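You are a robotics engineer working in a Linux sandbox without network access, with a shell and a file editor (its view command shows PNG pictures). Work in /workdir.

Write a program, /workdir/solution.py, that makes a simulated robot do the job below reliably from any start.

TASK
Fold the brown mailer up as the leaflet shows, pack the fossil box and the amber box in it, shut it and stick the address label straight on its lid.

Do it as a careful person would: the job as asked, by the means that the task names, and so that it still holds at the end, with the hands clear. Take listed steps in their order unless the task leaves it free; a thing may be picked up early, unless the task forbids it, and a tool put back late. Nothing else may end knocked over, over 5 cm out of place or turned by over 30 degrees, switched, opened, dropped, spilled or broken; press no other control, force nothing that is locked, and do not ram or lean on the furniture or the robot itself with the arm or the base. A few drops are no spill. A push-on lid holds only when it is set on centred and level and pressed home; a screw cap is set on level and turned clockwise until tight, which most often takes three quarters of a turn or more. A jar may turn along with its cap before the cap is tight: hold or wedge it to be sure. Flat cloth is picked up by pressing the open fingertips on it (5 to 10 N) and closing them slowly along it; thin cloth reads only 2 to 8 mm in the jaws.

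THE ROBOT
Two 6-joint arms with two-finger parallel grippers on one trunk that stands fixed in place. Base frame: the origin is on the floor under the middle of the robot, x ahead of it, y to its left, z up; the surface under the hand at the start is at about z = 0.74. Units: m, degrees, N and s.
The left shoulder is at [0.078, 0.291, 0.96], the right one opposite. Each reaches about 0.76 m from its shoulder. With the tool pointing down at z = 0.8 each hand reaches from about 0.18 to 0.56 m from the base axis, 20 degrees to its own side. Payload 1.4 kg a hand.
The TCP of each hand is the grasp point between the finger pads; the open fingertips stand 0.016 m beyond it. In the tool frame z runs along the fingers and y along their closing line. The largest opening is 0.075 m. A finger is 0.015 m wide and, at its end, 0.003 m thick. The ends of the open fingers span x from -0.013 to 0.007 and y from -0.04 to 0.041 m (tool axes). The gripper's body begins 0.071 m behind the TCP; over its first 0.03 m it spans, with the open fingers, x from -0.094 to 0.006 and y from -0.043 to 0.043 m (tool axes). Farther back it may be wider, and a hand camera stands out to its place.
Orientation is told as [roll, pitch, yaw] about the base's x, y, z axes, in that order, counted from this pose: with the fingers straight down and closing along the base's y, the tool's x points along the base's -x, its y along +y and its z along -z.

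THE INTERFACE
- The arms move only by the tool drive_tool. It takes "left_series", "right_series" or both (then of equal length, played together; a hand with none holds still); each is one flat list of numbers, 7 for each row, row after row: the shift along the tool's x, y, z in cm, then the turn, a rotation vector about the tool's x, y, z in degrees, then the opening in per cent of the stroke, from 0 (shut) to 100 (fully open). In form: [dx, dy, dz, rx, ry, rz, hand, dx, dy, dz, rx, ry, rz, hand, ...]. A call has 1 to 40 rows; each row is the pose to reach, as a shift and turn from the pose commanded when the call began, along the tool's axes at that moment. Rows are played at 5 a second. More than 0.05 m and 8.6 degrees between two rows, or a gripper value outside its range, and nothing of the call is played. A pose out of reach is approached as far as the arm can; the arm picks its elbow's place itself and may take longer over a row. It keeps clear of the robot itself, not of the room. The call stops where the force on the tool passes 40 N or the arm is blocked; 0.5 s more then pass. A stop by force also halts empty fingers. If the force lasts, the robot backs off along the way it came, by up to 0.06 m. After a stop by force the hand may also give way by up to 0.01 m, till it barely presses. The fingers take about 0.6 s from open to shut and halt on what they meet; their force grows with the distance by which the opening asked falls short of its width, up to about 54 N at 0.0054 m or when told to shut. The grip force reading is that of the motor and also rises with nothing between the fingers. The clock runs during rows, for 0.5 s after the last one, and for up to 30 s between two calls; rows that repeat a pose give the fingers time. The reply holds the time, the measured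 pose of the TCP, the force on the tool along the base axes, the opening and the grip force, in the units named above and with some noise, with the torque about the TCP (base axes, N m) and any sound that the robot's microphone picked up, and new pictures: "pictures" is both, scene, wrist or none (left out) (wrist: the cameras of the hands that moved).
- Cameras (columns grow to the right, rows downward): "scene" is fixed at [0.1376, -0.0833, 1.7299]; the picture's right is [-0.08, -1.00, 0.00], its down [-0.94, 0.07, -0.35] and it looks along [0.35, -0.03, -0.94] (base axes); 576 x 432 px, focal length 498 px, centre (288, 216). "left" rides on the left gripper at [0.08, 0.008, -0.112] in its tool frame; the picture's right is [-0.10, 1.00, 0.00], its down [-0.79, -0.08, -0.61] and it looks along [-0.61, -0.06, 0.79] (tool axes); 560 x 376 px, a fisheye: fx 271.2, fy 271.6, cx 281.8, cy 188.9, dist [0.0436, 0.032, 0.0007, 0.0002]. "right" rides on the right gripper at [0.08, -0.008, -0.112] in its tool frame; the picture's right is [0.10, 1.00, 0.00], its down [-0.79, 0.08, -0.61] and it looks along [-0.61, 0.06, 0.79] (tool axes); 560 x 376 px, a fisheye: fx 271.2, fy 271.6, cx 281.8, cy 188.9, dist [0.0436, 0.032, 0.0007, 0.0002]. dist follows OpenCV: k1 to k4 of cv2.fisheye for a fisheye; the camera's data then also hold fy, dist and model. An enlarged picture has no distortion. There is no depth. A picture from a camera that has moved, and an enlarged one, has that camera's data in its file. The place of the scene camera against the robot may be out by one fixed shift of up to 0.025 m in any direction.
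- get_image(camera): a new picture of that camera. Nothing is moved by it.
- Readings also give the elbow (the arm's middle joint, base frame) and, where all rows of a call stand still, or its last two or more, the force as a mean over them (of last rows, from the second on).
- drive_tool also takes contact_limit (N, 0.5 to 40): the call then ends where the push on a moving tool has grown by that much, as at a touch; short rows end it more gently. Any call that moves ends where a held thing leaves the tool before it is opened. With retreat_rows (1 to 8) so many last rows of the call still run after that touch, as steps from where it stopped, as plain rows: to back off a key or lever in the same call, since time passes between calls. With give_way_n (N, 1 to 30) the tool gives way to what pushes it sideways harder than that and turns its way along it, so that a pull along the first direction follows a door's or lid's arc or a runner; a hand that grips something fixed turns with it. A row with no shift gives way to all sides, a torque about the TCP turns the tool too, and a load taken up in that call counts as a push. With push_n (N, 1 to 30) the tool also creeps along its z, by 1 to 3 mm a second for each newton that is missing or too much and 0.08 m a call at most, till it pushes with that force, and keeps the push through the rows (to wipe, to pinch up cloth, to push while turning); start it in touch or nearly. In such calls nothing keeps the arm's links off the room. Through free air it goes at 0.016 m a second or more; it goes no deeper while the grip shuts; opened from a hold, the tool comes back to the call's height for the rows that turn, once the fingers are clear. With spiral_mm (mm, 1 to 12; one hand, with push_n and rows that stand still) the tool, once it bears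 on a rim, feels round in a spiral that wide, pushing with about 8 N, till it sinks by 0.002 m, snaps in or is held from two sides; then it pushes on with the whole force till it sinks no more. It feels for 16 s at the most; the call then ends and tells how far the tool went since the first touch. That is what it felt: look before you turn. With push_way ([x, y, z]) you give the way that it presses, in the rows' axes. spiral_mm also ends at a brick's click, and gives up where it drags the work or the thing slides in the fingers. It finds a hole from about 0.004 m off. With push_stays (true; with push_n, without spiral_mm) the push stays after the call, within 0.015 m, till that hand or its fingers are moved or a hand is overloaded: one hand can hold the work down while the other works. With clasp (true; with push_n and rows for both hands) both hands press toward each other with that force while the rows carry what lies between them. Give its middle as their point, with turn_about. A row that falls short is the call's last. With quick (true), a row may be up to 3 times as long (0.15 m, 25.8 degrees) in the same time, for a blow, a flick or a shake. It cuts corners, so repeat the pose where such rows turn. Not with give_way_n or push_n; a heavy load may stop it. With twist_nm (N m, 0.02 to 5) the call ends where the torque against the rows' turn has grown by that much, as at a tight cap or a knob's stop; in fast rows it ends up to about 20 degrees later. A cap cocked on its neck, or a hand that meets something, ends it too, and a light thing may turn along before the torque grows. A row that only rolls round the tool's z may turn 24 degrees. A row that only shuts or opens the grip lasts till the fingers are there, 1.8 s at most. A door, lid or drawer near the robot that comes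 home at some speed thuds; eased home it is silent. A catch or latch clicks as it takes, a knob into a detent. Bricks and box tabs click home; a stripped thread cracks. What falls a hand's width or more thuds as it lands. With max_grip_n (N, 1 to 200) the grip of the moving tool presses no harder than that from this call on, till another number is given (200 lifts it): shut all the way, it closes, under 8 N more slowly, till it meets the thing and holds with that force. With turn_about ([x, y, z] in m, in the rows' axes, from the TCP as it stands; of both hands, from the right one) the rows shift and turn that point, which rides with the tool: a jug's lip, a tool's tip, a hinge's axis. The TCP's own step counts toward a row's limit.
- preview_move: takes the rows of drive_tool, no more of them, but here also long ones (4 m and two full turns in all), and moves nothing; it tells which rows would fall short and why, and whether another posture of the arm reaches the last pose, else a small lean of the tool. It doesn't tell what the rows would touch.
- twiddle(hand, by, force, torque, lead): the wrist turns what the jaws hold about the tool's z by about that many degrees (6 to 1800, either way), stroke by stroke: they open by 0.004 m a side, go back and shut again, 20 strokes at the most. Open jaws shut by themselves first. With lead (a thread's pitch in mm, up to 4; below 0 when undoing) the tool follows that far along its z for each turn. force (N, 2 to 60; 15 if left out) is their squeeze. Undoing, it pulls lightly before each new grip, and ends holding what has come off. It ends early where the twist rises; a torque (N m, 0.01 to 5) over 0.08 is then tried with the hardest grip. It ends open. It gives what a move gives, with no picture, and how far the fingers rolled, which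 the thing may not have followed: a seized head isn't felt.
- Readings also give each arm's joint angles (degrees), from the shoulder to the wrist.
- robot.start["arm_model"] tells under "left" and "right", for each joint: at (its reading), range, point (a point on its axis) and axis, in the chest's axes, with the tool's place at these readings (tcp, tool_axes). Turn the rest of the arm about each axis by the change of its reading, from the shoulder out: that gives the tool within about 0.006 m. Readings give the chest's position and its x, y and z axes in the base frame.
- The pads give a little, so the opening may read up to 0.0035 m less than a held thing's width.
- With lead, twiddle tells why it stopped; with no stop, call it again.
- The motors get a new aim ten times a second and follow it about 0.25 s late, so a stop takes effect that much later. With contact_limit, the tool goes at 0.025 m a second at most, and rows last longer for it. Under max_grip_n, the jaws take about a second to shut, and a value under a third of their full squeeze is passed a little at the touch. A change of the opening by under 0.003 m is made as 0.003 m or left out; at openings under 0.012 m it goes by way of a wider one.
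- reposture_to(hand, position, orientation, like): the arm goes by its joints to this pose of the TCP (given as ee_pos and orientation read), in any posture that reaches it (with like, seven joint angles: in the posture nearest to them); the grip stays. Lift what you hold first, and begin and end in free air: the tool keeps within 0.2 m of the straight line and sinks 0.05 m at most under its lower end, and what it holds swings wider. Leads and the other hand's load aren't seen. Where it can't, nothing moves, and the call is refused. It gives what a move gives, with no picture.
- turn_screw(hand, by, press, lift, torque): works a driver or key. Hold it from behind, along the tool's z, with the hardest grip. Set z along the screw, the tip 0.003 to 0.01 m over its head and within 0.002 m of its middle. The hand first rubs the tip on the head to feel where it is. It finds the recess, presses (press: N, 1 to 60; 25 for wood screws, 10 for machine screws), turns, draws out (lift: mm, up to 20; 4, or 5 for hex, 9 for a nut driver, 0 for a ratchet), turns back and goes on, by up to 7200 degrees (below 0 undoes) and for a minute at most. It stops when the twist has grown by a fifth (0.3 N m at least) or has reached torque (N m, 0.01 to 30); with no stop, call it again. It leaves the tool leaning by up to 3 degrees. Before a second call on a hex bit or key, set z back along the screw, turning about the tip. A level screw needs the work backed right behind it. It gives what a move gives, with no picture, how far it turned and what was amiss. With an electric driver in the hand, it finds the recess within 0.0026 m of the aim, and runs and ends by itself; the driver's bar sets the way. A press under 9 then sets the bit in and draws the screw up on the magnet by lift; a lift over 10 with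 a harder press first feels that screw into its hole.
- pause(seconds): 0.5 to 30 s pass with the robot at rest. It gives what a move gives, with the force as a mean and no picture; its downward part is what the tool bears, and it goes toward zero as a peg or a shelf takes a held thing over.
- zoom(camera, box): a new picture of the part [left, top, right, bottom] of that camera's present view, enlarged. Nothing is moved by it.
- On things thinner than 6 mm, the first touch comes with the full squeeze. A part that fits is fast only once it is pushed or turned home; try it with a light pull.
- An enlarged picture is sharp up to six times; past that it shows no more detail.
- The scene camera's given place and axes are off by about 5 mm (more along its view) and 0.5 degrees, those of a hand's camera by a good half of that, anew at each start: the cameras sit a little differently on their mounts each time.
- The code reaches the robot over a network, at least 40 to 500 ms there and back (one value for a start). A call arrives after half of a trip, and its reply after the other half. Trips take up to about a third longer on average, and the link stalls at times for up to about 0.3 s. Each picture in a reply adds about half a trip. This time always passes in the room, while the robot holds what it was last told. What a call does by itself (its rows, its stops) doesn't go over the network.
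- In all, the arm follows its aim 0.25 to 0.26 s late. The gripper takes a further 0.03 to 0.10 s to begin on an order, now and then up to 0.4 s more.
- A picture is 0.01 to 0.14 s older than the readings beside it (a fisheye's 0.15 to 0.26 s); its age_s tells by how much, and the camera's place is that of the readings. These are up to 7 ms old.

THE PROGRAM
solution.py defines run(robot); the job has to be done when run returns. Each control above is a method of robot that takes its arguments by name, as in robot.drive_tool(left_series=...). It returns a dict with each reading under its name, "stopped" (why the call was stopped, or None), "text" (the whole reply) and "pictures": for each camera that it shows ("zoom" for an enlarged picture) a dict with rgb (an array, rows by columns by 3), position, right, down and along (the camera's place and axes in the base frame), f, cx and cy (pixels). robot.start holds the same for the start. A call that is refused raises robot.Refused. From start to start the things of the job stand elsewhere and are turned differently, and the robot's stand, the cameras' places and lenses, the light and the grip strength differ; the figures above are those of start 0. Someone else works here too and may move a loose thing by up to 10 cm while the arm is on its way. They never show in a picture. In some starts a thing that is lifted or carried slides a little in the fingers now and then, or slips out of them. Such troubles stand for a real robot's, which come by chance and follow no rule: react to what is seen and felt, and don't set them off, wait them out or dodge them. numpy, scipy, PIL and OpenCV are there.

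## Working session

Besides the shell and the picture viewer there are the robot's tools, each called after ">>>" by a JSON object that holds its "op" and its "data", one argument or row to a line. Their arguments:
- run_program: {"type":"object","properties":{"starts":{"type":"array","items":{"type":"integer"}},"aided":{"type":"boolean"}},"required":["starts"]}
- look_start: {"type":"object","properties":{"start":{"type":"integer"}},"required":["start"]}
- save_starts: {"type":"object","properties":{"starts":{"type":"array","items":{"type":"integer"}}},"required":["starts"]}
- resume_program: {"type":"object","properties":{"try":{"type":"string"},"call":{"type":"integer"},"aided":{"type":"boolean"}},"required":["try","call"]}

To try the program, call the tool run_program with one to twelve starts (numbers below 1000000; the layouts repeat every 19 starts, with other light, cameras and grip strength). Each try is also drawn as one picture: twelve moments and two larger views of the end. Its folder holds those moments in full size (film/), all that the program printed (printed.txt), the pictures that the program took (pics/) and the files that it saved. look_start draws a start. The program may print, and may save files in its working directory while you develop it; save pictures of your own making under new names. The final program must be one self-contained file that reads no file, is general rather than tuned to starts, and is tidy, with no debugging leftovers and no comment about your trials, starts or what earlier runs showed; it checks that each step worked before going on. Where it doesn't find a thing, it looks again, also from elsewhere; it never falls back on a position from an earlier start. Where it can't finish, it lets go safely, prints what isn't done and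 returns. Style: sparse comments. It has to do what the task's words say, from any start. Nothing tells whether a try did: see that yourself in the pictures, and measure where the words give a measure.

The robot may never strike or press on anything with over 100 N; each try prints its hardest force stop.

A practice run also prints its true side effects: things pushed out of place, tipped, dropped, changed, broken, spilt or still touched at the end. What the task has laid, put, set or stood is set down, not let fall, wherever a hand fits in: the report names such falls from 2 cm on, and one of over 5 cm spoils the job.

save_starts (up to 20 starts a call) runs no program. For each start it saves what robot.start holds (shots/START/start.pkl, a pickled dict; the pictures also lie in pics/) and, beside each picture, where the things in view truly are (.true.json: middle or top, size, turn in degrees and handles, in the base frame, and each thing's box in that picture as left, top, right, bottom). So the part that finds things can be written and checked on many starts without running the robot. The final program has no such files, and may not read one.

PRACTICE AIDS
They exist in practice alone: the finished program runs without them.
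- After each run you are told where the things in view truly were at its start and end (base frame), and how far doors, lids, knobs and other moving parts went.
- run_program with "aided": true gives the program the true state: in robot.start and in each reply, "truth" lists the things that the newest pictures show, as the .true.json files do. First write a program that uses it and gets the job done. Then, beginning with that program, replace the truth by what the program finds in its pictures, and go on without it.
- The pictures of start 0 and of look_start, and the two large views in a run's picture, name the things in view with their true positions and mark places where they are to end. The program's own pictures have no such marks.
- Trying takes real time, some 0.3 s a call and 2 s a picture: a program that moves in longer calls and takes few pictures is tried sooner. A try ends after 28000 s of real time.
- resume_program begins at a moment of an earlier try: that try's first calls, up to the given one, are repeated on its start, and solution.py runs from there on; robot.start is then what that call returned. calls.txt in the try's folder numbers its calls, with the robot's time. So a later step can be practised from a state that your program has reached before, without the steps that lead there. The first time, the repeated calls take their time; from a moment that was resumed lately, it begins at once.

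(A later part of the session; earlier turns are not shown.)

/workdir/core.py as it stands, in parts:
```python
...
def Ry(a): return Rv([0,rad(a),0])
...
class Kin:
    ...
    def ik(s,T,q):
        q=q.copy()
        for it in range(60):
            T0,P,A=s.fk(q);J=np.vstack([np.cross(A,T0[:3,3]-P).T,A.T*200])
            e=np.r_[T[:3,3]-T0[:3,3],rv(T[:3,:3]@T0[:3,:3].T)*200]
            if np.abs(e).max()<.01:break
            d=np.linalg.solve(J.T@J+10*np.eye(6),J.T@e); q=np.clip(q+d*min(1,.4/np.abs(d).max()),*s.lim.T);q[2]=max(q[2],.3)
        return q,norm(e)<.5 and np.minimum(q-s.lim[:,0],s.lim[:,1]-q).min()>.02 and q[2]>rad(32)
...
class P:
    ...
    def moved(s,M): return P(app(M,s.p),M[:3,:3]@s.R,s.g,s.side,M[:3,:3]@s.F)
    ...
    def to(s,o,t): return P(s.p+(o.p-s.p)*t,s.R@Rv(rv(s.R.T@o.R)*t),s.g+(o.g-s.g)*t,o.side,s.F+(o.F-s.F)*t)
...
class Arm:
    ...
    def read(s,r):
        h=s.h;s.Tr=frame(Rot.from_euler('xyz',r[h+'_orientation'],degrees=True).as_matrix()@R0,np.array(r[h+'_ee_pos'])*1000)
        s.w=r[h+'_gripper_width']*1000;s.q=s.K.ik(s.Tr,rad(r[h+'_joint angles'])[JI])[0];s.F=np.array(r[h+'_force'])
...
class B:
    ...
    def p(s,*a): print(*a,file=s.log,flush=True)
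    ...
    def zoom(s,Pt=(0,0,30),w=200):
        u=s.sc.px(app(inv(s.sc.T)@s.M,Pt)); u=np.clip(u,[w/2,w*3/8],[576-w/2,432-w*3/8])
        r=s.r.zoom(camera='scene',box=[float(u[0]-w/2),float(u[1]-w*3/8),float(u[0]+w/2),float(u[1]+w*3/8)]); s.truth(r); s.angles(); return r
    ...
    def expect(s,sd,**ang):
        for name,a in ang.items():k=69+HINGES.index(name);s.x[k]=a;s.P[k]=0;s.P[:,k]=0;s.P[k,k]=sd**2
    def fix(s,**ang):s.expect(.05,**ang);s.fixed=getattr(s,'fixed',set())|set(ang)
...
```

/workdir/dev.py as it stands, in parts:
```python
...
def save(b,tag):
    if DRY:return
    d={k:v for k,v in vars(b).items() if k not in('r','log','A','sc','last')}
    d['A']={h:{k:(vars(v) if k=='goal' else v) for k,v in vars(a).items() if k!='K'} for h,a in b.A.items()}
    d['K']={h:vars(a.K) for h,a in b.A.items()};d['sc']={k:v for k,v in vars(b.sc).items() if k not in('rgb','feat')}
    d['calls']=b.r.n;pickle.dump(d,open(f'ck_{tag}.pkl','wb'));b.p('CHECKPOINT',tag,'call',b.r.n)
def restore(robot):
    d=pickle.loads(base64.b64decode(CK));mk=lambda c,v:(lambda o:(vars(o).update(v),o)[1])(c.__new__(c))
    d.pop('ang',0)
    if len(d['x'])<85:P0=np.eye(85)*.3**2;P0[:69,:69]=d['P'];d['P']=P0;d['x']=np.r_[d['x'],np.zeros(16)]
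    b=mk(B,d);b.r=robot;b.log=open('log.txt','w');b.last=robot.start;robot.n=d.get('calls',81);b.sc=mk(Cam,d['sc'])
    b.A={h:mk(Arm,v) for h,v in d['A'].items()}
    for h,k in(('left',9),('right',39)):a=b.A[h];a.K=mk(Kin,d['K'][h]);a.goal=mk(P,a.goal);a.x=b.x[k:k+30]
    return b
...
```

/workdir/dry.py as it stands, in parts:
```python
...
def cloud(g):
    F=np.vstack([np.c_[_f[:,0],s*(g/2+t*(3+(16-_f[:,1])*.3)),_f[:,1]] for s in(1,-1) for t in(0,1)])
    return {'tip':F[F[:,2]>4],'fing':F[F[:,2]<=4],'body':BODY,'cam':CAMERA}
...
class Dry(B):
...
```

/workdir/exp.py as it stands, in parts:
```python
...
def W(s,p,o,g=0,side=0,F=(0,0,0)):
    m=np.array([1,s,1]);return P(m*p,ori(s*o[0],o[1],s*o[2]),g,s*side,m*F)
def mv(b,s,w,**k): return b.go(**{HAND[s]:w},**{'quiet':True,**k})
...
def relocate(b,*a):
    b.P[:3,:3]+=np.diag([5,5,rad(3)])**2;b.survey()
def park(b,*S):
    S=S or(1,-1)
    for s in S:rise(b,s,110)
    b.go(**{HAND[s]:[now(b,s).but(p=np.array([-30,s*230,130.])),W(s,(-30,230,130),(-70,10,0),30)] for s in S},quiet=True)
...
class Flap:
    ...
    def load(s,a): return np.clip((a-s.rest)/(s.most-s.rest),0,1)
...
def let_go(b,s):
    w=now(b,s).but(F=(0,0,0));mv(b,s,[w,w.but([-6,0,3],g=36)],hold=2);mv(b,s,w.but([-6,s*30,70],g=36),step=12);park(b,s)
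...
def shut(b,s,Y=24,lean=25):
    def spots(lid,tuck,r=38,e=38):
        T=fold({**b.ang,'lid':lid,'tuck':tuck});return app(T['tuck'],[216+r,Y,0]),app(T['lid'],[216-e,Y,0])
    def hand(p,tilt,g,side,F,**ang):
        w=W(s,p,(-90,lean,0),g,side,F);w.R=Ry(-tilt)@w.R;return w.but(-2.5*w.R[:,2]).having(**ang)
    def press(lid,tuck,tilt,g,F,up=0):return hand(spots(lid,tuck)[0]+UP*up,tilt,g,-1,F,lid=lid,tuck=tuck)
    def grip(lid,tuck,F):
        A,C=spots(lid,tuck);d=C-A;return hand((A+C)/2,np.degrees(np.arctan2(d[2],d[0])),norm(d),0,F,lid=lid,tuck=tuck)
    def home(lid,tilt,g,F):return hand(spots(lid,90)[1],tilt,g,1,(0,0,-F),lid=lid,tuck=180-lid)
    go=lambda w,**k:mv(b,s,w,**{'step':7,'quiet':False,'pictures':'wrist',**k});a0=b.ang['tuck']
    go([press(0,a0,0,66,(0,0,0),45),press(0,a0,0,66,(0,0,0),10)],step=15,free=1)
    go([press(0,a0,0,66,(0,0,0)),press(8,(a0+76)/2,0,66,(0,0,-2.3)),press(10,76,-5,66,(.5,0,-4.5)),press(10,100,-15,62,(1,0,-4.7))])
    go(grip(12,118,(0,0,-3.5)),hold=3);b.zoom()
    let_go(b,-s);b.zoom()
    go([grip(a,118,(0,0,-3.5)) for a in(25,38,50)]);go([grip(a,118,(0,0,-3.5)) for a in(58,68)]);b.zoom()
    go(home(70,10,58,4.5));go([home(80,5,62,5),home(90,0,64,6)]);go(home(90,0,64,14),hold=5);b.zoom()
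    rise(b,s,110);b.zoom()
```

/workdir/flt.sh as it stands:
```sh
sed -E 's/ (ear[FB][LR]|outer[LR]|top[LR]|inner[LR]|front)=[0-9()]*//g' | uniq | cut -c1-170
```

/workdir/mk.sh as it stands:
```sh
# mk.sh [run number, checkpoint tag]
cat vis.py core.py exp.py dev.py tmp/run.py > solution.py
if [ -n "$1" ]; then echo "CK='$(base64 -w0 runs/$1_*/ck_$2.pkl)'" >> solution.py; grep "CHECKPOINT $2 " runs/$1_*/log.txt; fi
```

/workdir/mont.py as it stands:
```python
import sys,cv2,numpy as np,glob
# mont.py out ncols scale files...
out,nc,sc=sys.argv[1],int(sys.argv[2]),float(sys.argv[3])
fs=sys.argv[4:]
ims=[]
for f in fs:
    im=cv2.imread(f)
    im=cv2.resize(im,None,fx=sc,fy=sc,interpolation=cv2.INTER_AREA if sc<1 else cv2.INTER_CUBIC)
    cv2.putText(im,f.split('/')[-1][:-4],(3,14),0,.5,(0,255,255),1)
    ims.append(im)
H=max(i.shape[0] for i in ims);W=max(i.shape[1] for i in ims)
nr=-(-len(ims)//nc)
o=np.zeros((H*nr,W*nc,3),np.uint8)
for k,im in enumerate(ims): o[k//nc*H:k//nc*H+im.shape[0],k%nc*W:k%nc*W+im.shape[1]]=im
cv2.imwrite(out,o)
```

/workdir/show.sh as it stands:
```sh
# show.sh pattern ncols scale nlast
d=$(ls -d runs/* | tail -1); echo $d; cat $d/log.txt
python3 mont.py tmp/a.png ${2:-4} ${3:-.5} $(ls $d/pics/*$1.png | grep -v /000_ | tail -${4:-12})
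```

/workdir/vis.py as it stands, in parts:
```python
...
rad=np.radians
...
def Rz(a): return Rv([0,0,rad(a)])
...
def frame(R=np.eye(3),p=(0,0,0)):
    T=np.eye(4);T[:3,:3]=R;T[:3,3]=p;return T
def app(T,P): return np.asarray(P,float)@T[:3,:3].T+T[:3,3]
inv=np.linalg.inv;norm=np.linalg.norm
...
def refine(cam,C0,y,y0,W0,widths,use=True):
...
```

```bash
cd /workdir; bash show.sh '' 5 .55 20 | bash flt.sh | tail -42
```

```text
runs/069_start15
look right 336 n 107 M [389.6 -33.9] [-6.1] ([0.389, -0.033], -5.0) back=89(89) wingL=95(92) wingR=84(91)
    moved [-1.1 -1.9 -1.5]
 r t 833.4 want [ 57.3 -48.  191.4] err [-1.  -0.1  2.7] rot [ 0.  -0.1 -0. ] F [ 0.4  0.5 -1. ] w 44.5
 r t 835.4 want [ 57.3 -48.  191.4] err [-0.6 -0.4 -2.2] rot [-0.2  0.4 -0. ] F [-0.1 -0.2  0.6] w 1.9
   t 835.4 [0.389, -0.033, 0.741] -5.0 0 back=90 wingL=92 wingR=91 tuck=-2
 r t 839.6 want [ 29.8 -48.  170.6] err [ 4.2 -2.5  5.4] rot [ 0.2 -1.2 -1.5] F [-0.  -0.1 -0.2] w 2.1
   t 839.6 [0.389, -0.033, 0.741] -5.0 0 back=89 wingL=92 wingR=91 tuck=77
look right 343 n 161 M [389.3 -34.3] [-6.1] ([0.389, -0.033], -5.0) back=89(89) tuck=36(40) wingL=95(92) wingR=84(91)
    moved [ 0.1  1.7 -0.1]
CHECKPOINT s call 343
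 r t 854.9 want [ 36.3 -25.1 207.7] err [-0.5  1.1  0.2] rot [0.4 0.  0.1] F [ 0.1 -0.2  0. ] w 66.1
   t 854.9 [0.389, -0.033, 0.742] -5.0 0 back=89 wingL=92 wingR=91 tuck=40
 r t 858.2 want [  3.1 -25.1 153.3] err [ 0.1  0.1 13.1] rot [ 1.6 -0.3 -0.6] F [ 0.3  1.1 -9.3] w 63.4
   t 858.2 [0.389, -0.033, 0.741] -5.0 0 back=91 wingL=92 lid=11 wingR=91 tuck=74
 r t 859.9 want [ 25.2 -25.1 133.7] err [-0.5  2.2 23.8] rot [ 2.9  0.5 -1.3] F [ -0.6   1.5 -11.4] w 42.2
   t 859.9 [0.389, -0.033, 0.741] -5.0 0 back=91 wingL=92 lid=10 wingR=91 tuck=79
   TEXT ['left hand out of reach, approached as far as the arm can: row 5 (row 5: the arm would meet the other arm; short by 0.007 m and 1.0 degrees)']
STOP left [-53.2  47.2  34.1] want [-58.9  46.7  39. ] [-0.7, 1.3, -0.5] [-0.51, -0.28, 0.14] [37.3, 30.3, 0.0, 116.1, 14.7, 61.9, -56.8] [0.182, 0.207, 1.188]
```

```bash
cd /workdir; bash show.sh '' 3 .9 6 >/dev/null
```

```text
(no output)
```

View /workdir/tmp/a.png

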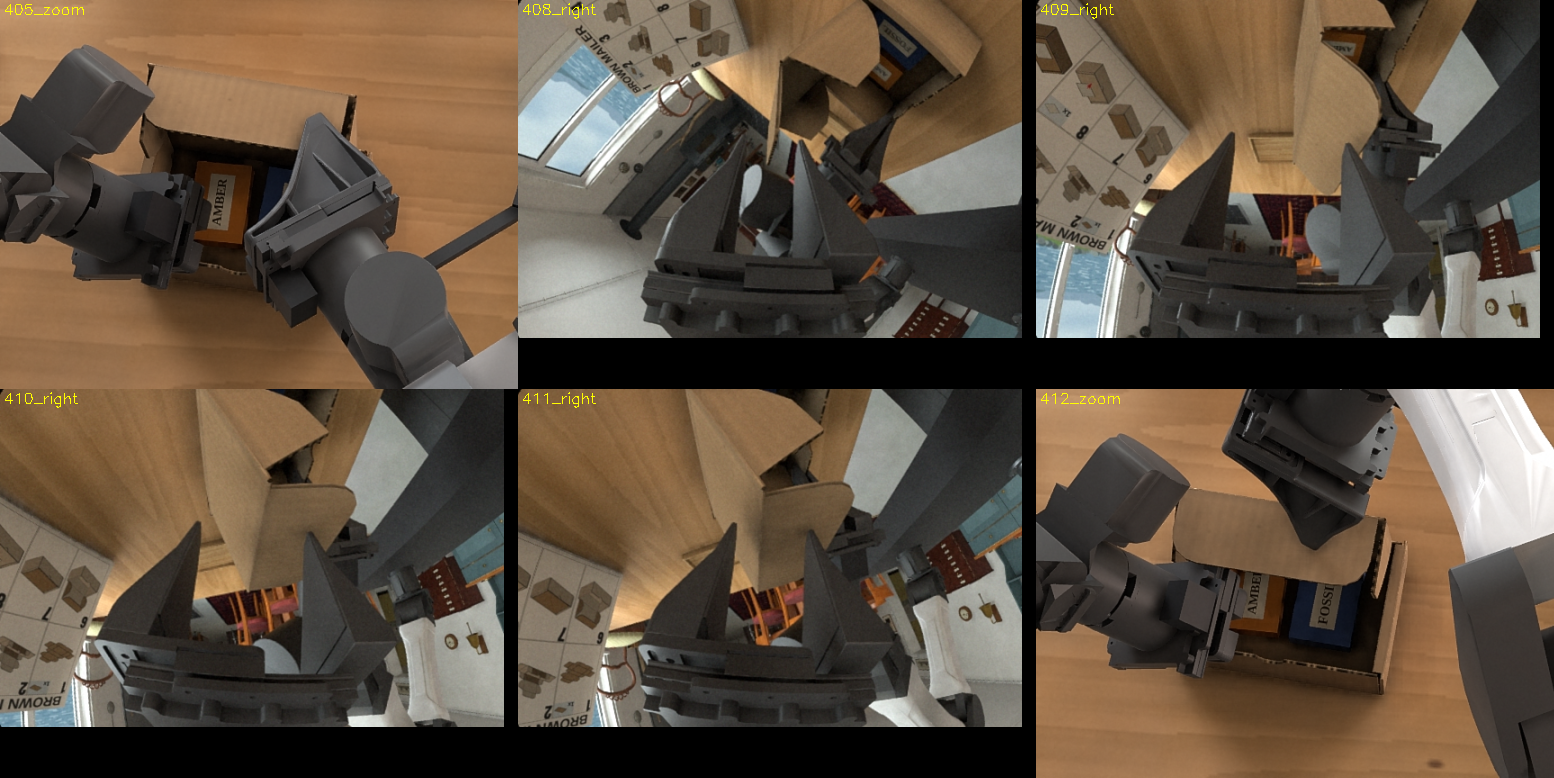

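```bash
cd /workdir; sed -i 's/^    let_go(b,-s);b.zoom()$//' exp.py; cat > tmp/run.py <<'E'
def main(robot):
    b=restore(robot)
    let_go(b,1);relocate(b);save(b,'s');shut(b,-1);park(b,-1);b.r.pause(seconds=10);b.zoom();save(b,'t')
E
bash mk.sh 069 s
```

```text
CHECKPOINT s call 343
```

>>> {"op": "resume_program", "data": {
  "try": "runs/069_start15",
  "call": 343,
  "aided": true
}}

```text
start 15: the program ran to its end; ended at 902 s after 23 calls; force stops 0; side effects: none; picture: runs/070_start15/film.png
truly, at the start (base frame, m): brown mailer middle [0.359, -0.015, 0.741], turned -81.0 degrees; fossil box middle [0.484, 0.263, 0.753], turned -87.0 degrees; brown mailer inside top [0.363, -0.015, 0.743], turned -81.0 degrees; amber box middle [0.388, 0.258, 0.753], turned -87.0 degrees; address label middle [0.444, -0.408, 0.815], turned -64.0 degrees; brown mailer right front ear middle [0.295, -0.133, 0.741], turned to -0.0 degrees (shut 90.0, open 0.0); brown mailer left inner wall middle [0.33, 0.163, 0.741], turned to 0.0 degrees (shut 90.0, open 0.0); brown mailer right outer wall middle [0.378, -0.129, 0.741], turned to -0.0 degrees (shut 90.0, open 0.0); brown mailer left wall top middle [0.335, 0.131, 0.741], turned to 0.0 degrees (shut 90.0, open 0.0); brown mailer right wall top middle [0.383, -0.162, 0.741], turned to 0.0 degrees (shut 90.0, open 0.0); brown mailer left outer wall middle [0.341, 0.099, 0.741], turned to -0.0 degrees (shut 90.0, open 0.0); brown mailer front wall middle [0.277, -0.028, 0.741], turned to 0.0 degrees (shut 90.0, open 0.0); brown mailer right inner wall middle [0.388, -0.194, 0.741], turned to 0.0 degrees (shut 90.0, open 0.0); swap tray middle [0.436, 0.26, 0.746], turned -87.0 degrees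; brown mailer left back ear middle [0.423, 0.103, 0.741], turned to 0.0 degrees (shut 90.0, open 0.0); brown mailer right back ear middle [0.457, -0.107, 0.741], turned to 0.0 degrees (shut 90.0, open 0.0)
truly, at the end (base frame, m): brown mailer middle [0.38, -0.04, 0.741], turned -98.0 degrees; address label middle [0.444, -0.408, 0.815], turned -64.0 degrees; swap tray middle [0.436, 0.26, 0.746], turned -87.0 degrees; brown mailer right wall top middle [0.369, -0.122, 0.801], turned to 82.2 degrees (shut 90.0, open 0.0); brown mailer left wall top middle [0.391, 0.042, 0.801], turned to 81.4 degrees (shut 90.0, open 0.0); brown mailer right outer wall middle [0.368, -0.125, 0.771], turned to 89.6 degrees (shut 90.0, open 0.0); brown mailer right front ear middle [0.338, -0.117, 0.77], turned to 89.5 degrees (shut 90.0, open 0.0); brown mailer right inner wall middle [0.369, -0.118, 0.772], turned to 97.1 degrees (shut 90.0, open 0.0); brown mailer right lid wing middle [0.371, -0.113, 0.777], turned to 91.4 degrees (shut 90.0, open 0.0); brown mailer right back ear middle [0.398, -0.126, 0.769], turned to 89.5 degrees (shut 90.0, open 0.0); brown mailer left outer wall middle [0.392, 0.046, 0.771], turned to 89.6 degrees (shut 90.0, open 0.0); brown mailer left inner wall middle [0.391, 0.039, 0.773], turned to 97.9 degrees (shut 90.0, open 0.0); brown mailer left lid wing middle [0.391, 0.033, 0.777], turned to 92.3 degrees (shut 90.0, open 0.0); label feeder middle [0.485, -0.388, 0.777], turned -64.0 degrees; brown mailer lid middle [0.38, -0.04, 0.798], turned to 91.4 degrees (shut 90.0, open 0.0); brown mailer tuck flap middle [0.329, -0.033, 0.77], turned to 88.2 degrees (shut 90.0, open 0.0)
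truly, parts that move: brown mailer right front ear turns from 90 (shut) to 0 (open) degrees: -0 at the start, -0 to 89.5 on the way, 89.5 at the end; brown mailer left inner wall turns from 90 (shut) to 0 (open) degrees: 0 at the start, 0 to 97.9 on the way, 97.9 at the end; brown mailer right outer wall turns from 90 (shut) to 0 (open) degrees: -0 at the start, -0 to 89.6 on the way, 89.6 at the end; brown mailer left wall top turns from 90 (shut) to 0 (open) degrees: 0 at the start, 0 to 81.4 on the way, 81.4 at the end; brown mailer right wall top turns from 90 (shut) to 0 (open) degrees: 0 at the start, 0 to 82.2 on the way, 82.2 at the end; brown mailer left outer wall turns from 90 (shut) to 0 (open) degrees: -0 at the start, -0 to 89.6 on the way, 89.6 at the end; brown mailer front wall turns from 90 (shut) to 0 (open) degrees: 0 at the start, 0 to 90.1 on the way, 89.2 at the end; brown mailer right inner wall turns from 90 (shut) to 0 (open) degrees: 0 at the start, 0 to 97.1 on the way, 97.1 at the end
```

```bash
cd /workdir; bash show.sh '' 4 .65 12 | bash flt.sh | tail -42
```

```text
runs/070_start15
look scene 348 n 176 M [390.  -34.3] [-5.8] ([0.389, -0.033], -5.0) back=89 tuck=36(40) wingL=95(92) wingR=84(91)
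CHECKPOINT s call 348
 r t 865.3 want [ 36.1 -25.1 207.5] err [0.1 3.  0.4] rot [ 0.6  0.  -0.1] F [ 0.  -0.6  0.1] w 65.8
   t 865.3 [0.389, -0.033, 0.741] -5.0 0 back=89 wingL=92 wingR=91 tuck=40
 r t 868.7 want [  3.1 -25.1 153.3] err [-1.1 -1.4 -1.1] rot [-0.1 -0.2 -0. ] F [ 1.1  0.2 -4.4] w 63.0
   t 868.7 [0.389, -0.033, 0.741] -5.0 0 back=91 wingL=92 lid=12 wingR=91 tuck=103
 r t 870.4 want [ 25.2 -25.1 133.7] err [-6.2 -1.4  2.4] rot [-0.2  1.5 -0.3] F [ 0.8  0.3 -4.2] w 41.4
   t 870.4 [0.389, -0.033, 0.741] -5.0 0 back=91 wingL=92 lid=14 wingR=91 tuck=113
 r t 873.2 want [-13.6 -25.1  99.8] err [-6.  -0.1 -1.2] rot [ 0.5  1.5 -0.1] F [ 1.4  0.2 -4.5] w 41.8
   t 873.2 [0.389, -0.033, 0.741] -5.0 0 back=91 wingL=92 lid=53 wingR=91 tuck=115
   TEXT ['stopped in row 4 (right hand): the held thing left the tool; the commanded pose is now the measured one']
 r t 876.8 want [-22.5 -25.1  76.6] err [-3.3  1.4 -0.7] rot [0.4 0.7 0.4] F [ 1.5  0.2 -4.6] w 41.3
   t 876.8 [0.395, -0.032, 0.741] -5.0 0 back=90 wingL=92 lid=73 wingR=91 tuck=109
 r t 878.7 want [ -5.6 -25.1  87.2] err [-3.7 -2.6 -7.6] rot [-0.3  1.3  0.2] F [-1.1 -1.  -0.8] w 57.8
   t 878.7 [0.383, -0.037, 0.741] -8.0 0 back=91 wingL=92 lid=76 wingR=91 tuck=100
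 r t 880.2 want [-10.  -25.1  65.1] err [-3.9 -3.6 -2.2] rot [-0.5  0.8  0. ] F [ 0.3  0.4 -5.9] w 62.4
   t 880.2 [0.38, -0.04, 0.741] -8.0 0 back=91 wingL=92 lid=91 wingR=91 tuck=88
 r t 882.7 want [-10.  -25.1  65.1] err [-5.  -1.7 -2. ] rot [-0.1  1.5  0.2] F [  0.5   0.  -13.8] w 62.2
   t 882.7 [0.38, -0.04, 0.741] -8.0 0 back=91 wingL=92 lid=91 wingR=91 tuck=88
   t 885.7 [0.38, -0.04, 0.741] -8.0 0 back=91 lid=91 wingR=91 tuck=88
   t 891.3 [0.38, -0.04, 0.741] -8.0 0 wingL=92 wingR=91
CHECKPOINT t call 366
```

View /workdir/tmp/a.png

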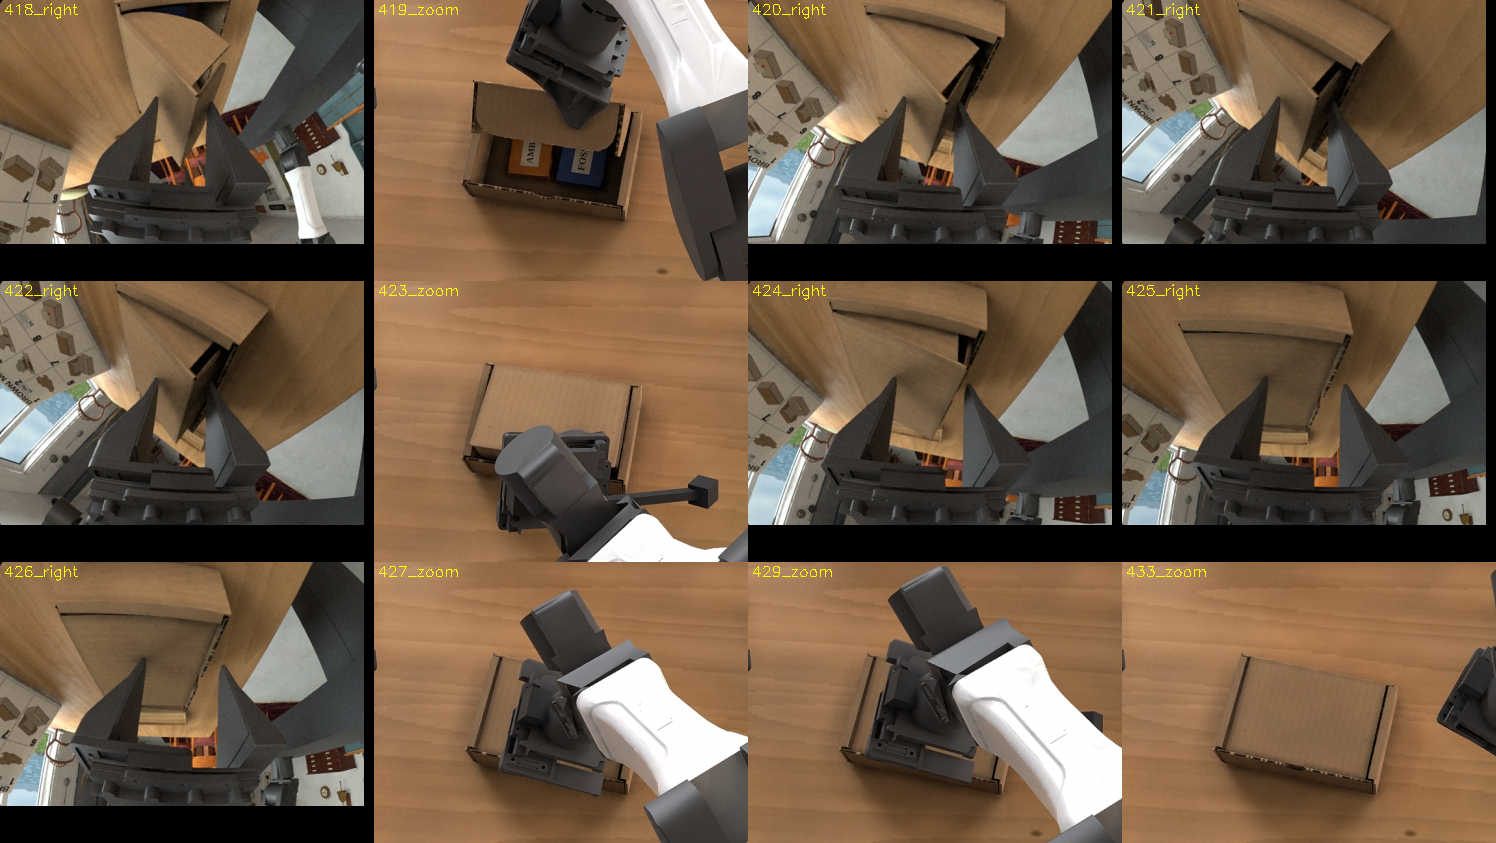

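```bash
cd /workdir
cat > tmp/t1.py <<'E'
exec(open('/workdir/dry.py').read())
b=Dry(15,(395,-20,0));K=b.A['right'].K
def best(K,T):
    o=None
    for q0 in([0,20,90,60,90,0],[0,30,130,-50,90,-90],[0,30,130,-50,90,90],[-30,30,130,-50,150,90],[-30,30,130,-50,150,-90],[30,30,130,-50,30,90],[30,30,130,-50,30,-90]):
        q,ok=K.ik(T,rad(q0))
        if ok:return np.degrees(q)
C=np.vstack(list(cloud(20).values()))
for k in range(19):
    t=json.load(open(f'shots/{k}/pics/000_scene.true.json'));t=t['things'] if isinstance(t,dict) else t
    l=[x for x in t if x['name']=='address label'][0];O=frame(Rz(l['yaw']+90),np.array(l['centre'])*1000);o=[]
    for side in(1,-1):
      for pit in(0,20):
        row=''
        for psi in range(-90,91,15):
            # tool z along u, body side to the left (side=1) or right
            R=Ry(pit)@Rz(psi)@np.c_[[0,-side,0],[0,0,-side],[1,0,0]]
            T=P((-25,0,0),R).moved(O).T();q=best(K,T);Pw=app(T,C);x=Pw[Pw[:,2]<930,0].min()
            m=-1 if q is None else min((q-np.degrees(K.lim[:,0])).min(),(np.degrees(K.lim[:,1])-q).min())
            row+='.' if m<0 else 'b' if x<200 else str(min(9,int(m/3)))
        o.append(row)
    print(k,(O[:2,3]).round(),l['yaw']+90,*o)
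E
python3 tmp/t1.py
```

```text
0 [ 471. -367.] 35.0 ............. .....1....... ............. ....09852....
1 [ 468. -306.] 34.0 ............. ......0...... ............. .....3965....
2 [ 432. -240.] 9.0 ............. ..255....1... ............. ...1....552..
3 [ 524. -320.] -35.0 ............. ....57951.... ............0 ......21..01.
4 [ 345. -302.] -8.0 ..........bb. ..bbbb....... ..bb......... .........bbb.
5 [ 451. -375.] 5.0 ............. .151...1..... ............. ......1964...
6 [ 344. -268.] 21.0 .........b... .bbb......... .b........... .......bbb1..
7 [ 383. -359.] 7.0 ............. .1b.......... .0........... .......bbb...
8 [ 447. -294.] -34.0 ............. ....5692..... ............. .............
9 [ 502. -253.] 40.0 ............. ......1...... ............. .....5975....
10 [ 397. -241.] 1.0 ............. ..346b....... ............. ....b....622.
11 [ 415. -375.] 7.0 ............. .14....b..... ............. ......1854...
12 [ 549. -262.] -7.0 ...2......... ...49953237.. ...........0. ....35335851.
13 [ 393. -280.] 13.0 ............. .2bb......... ............. .......bb43..
14 [ 481. -313.] -24.0 ............. ...4595....0. ............. .....2....32.
15 [ 444. -408.] 26.0 ............. ............. ............. .....7855....
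16 [ 399. -413.] 28.0 ............. ............. ............. .....b652....
17 [ 411. -274.] 14.0 ............. .225....b.... ............. .......3643..
18 [ 510. -305.] -14.0 ............. ...47930..4.. ...........0. ....23..2551.
```

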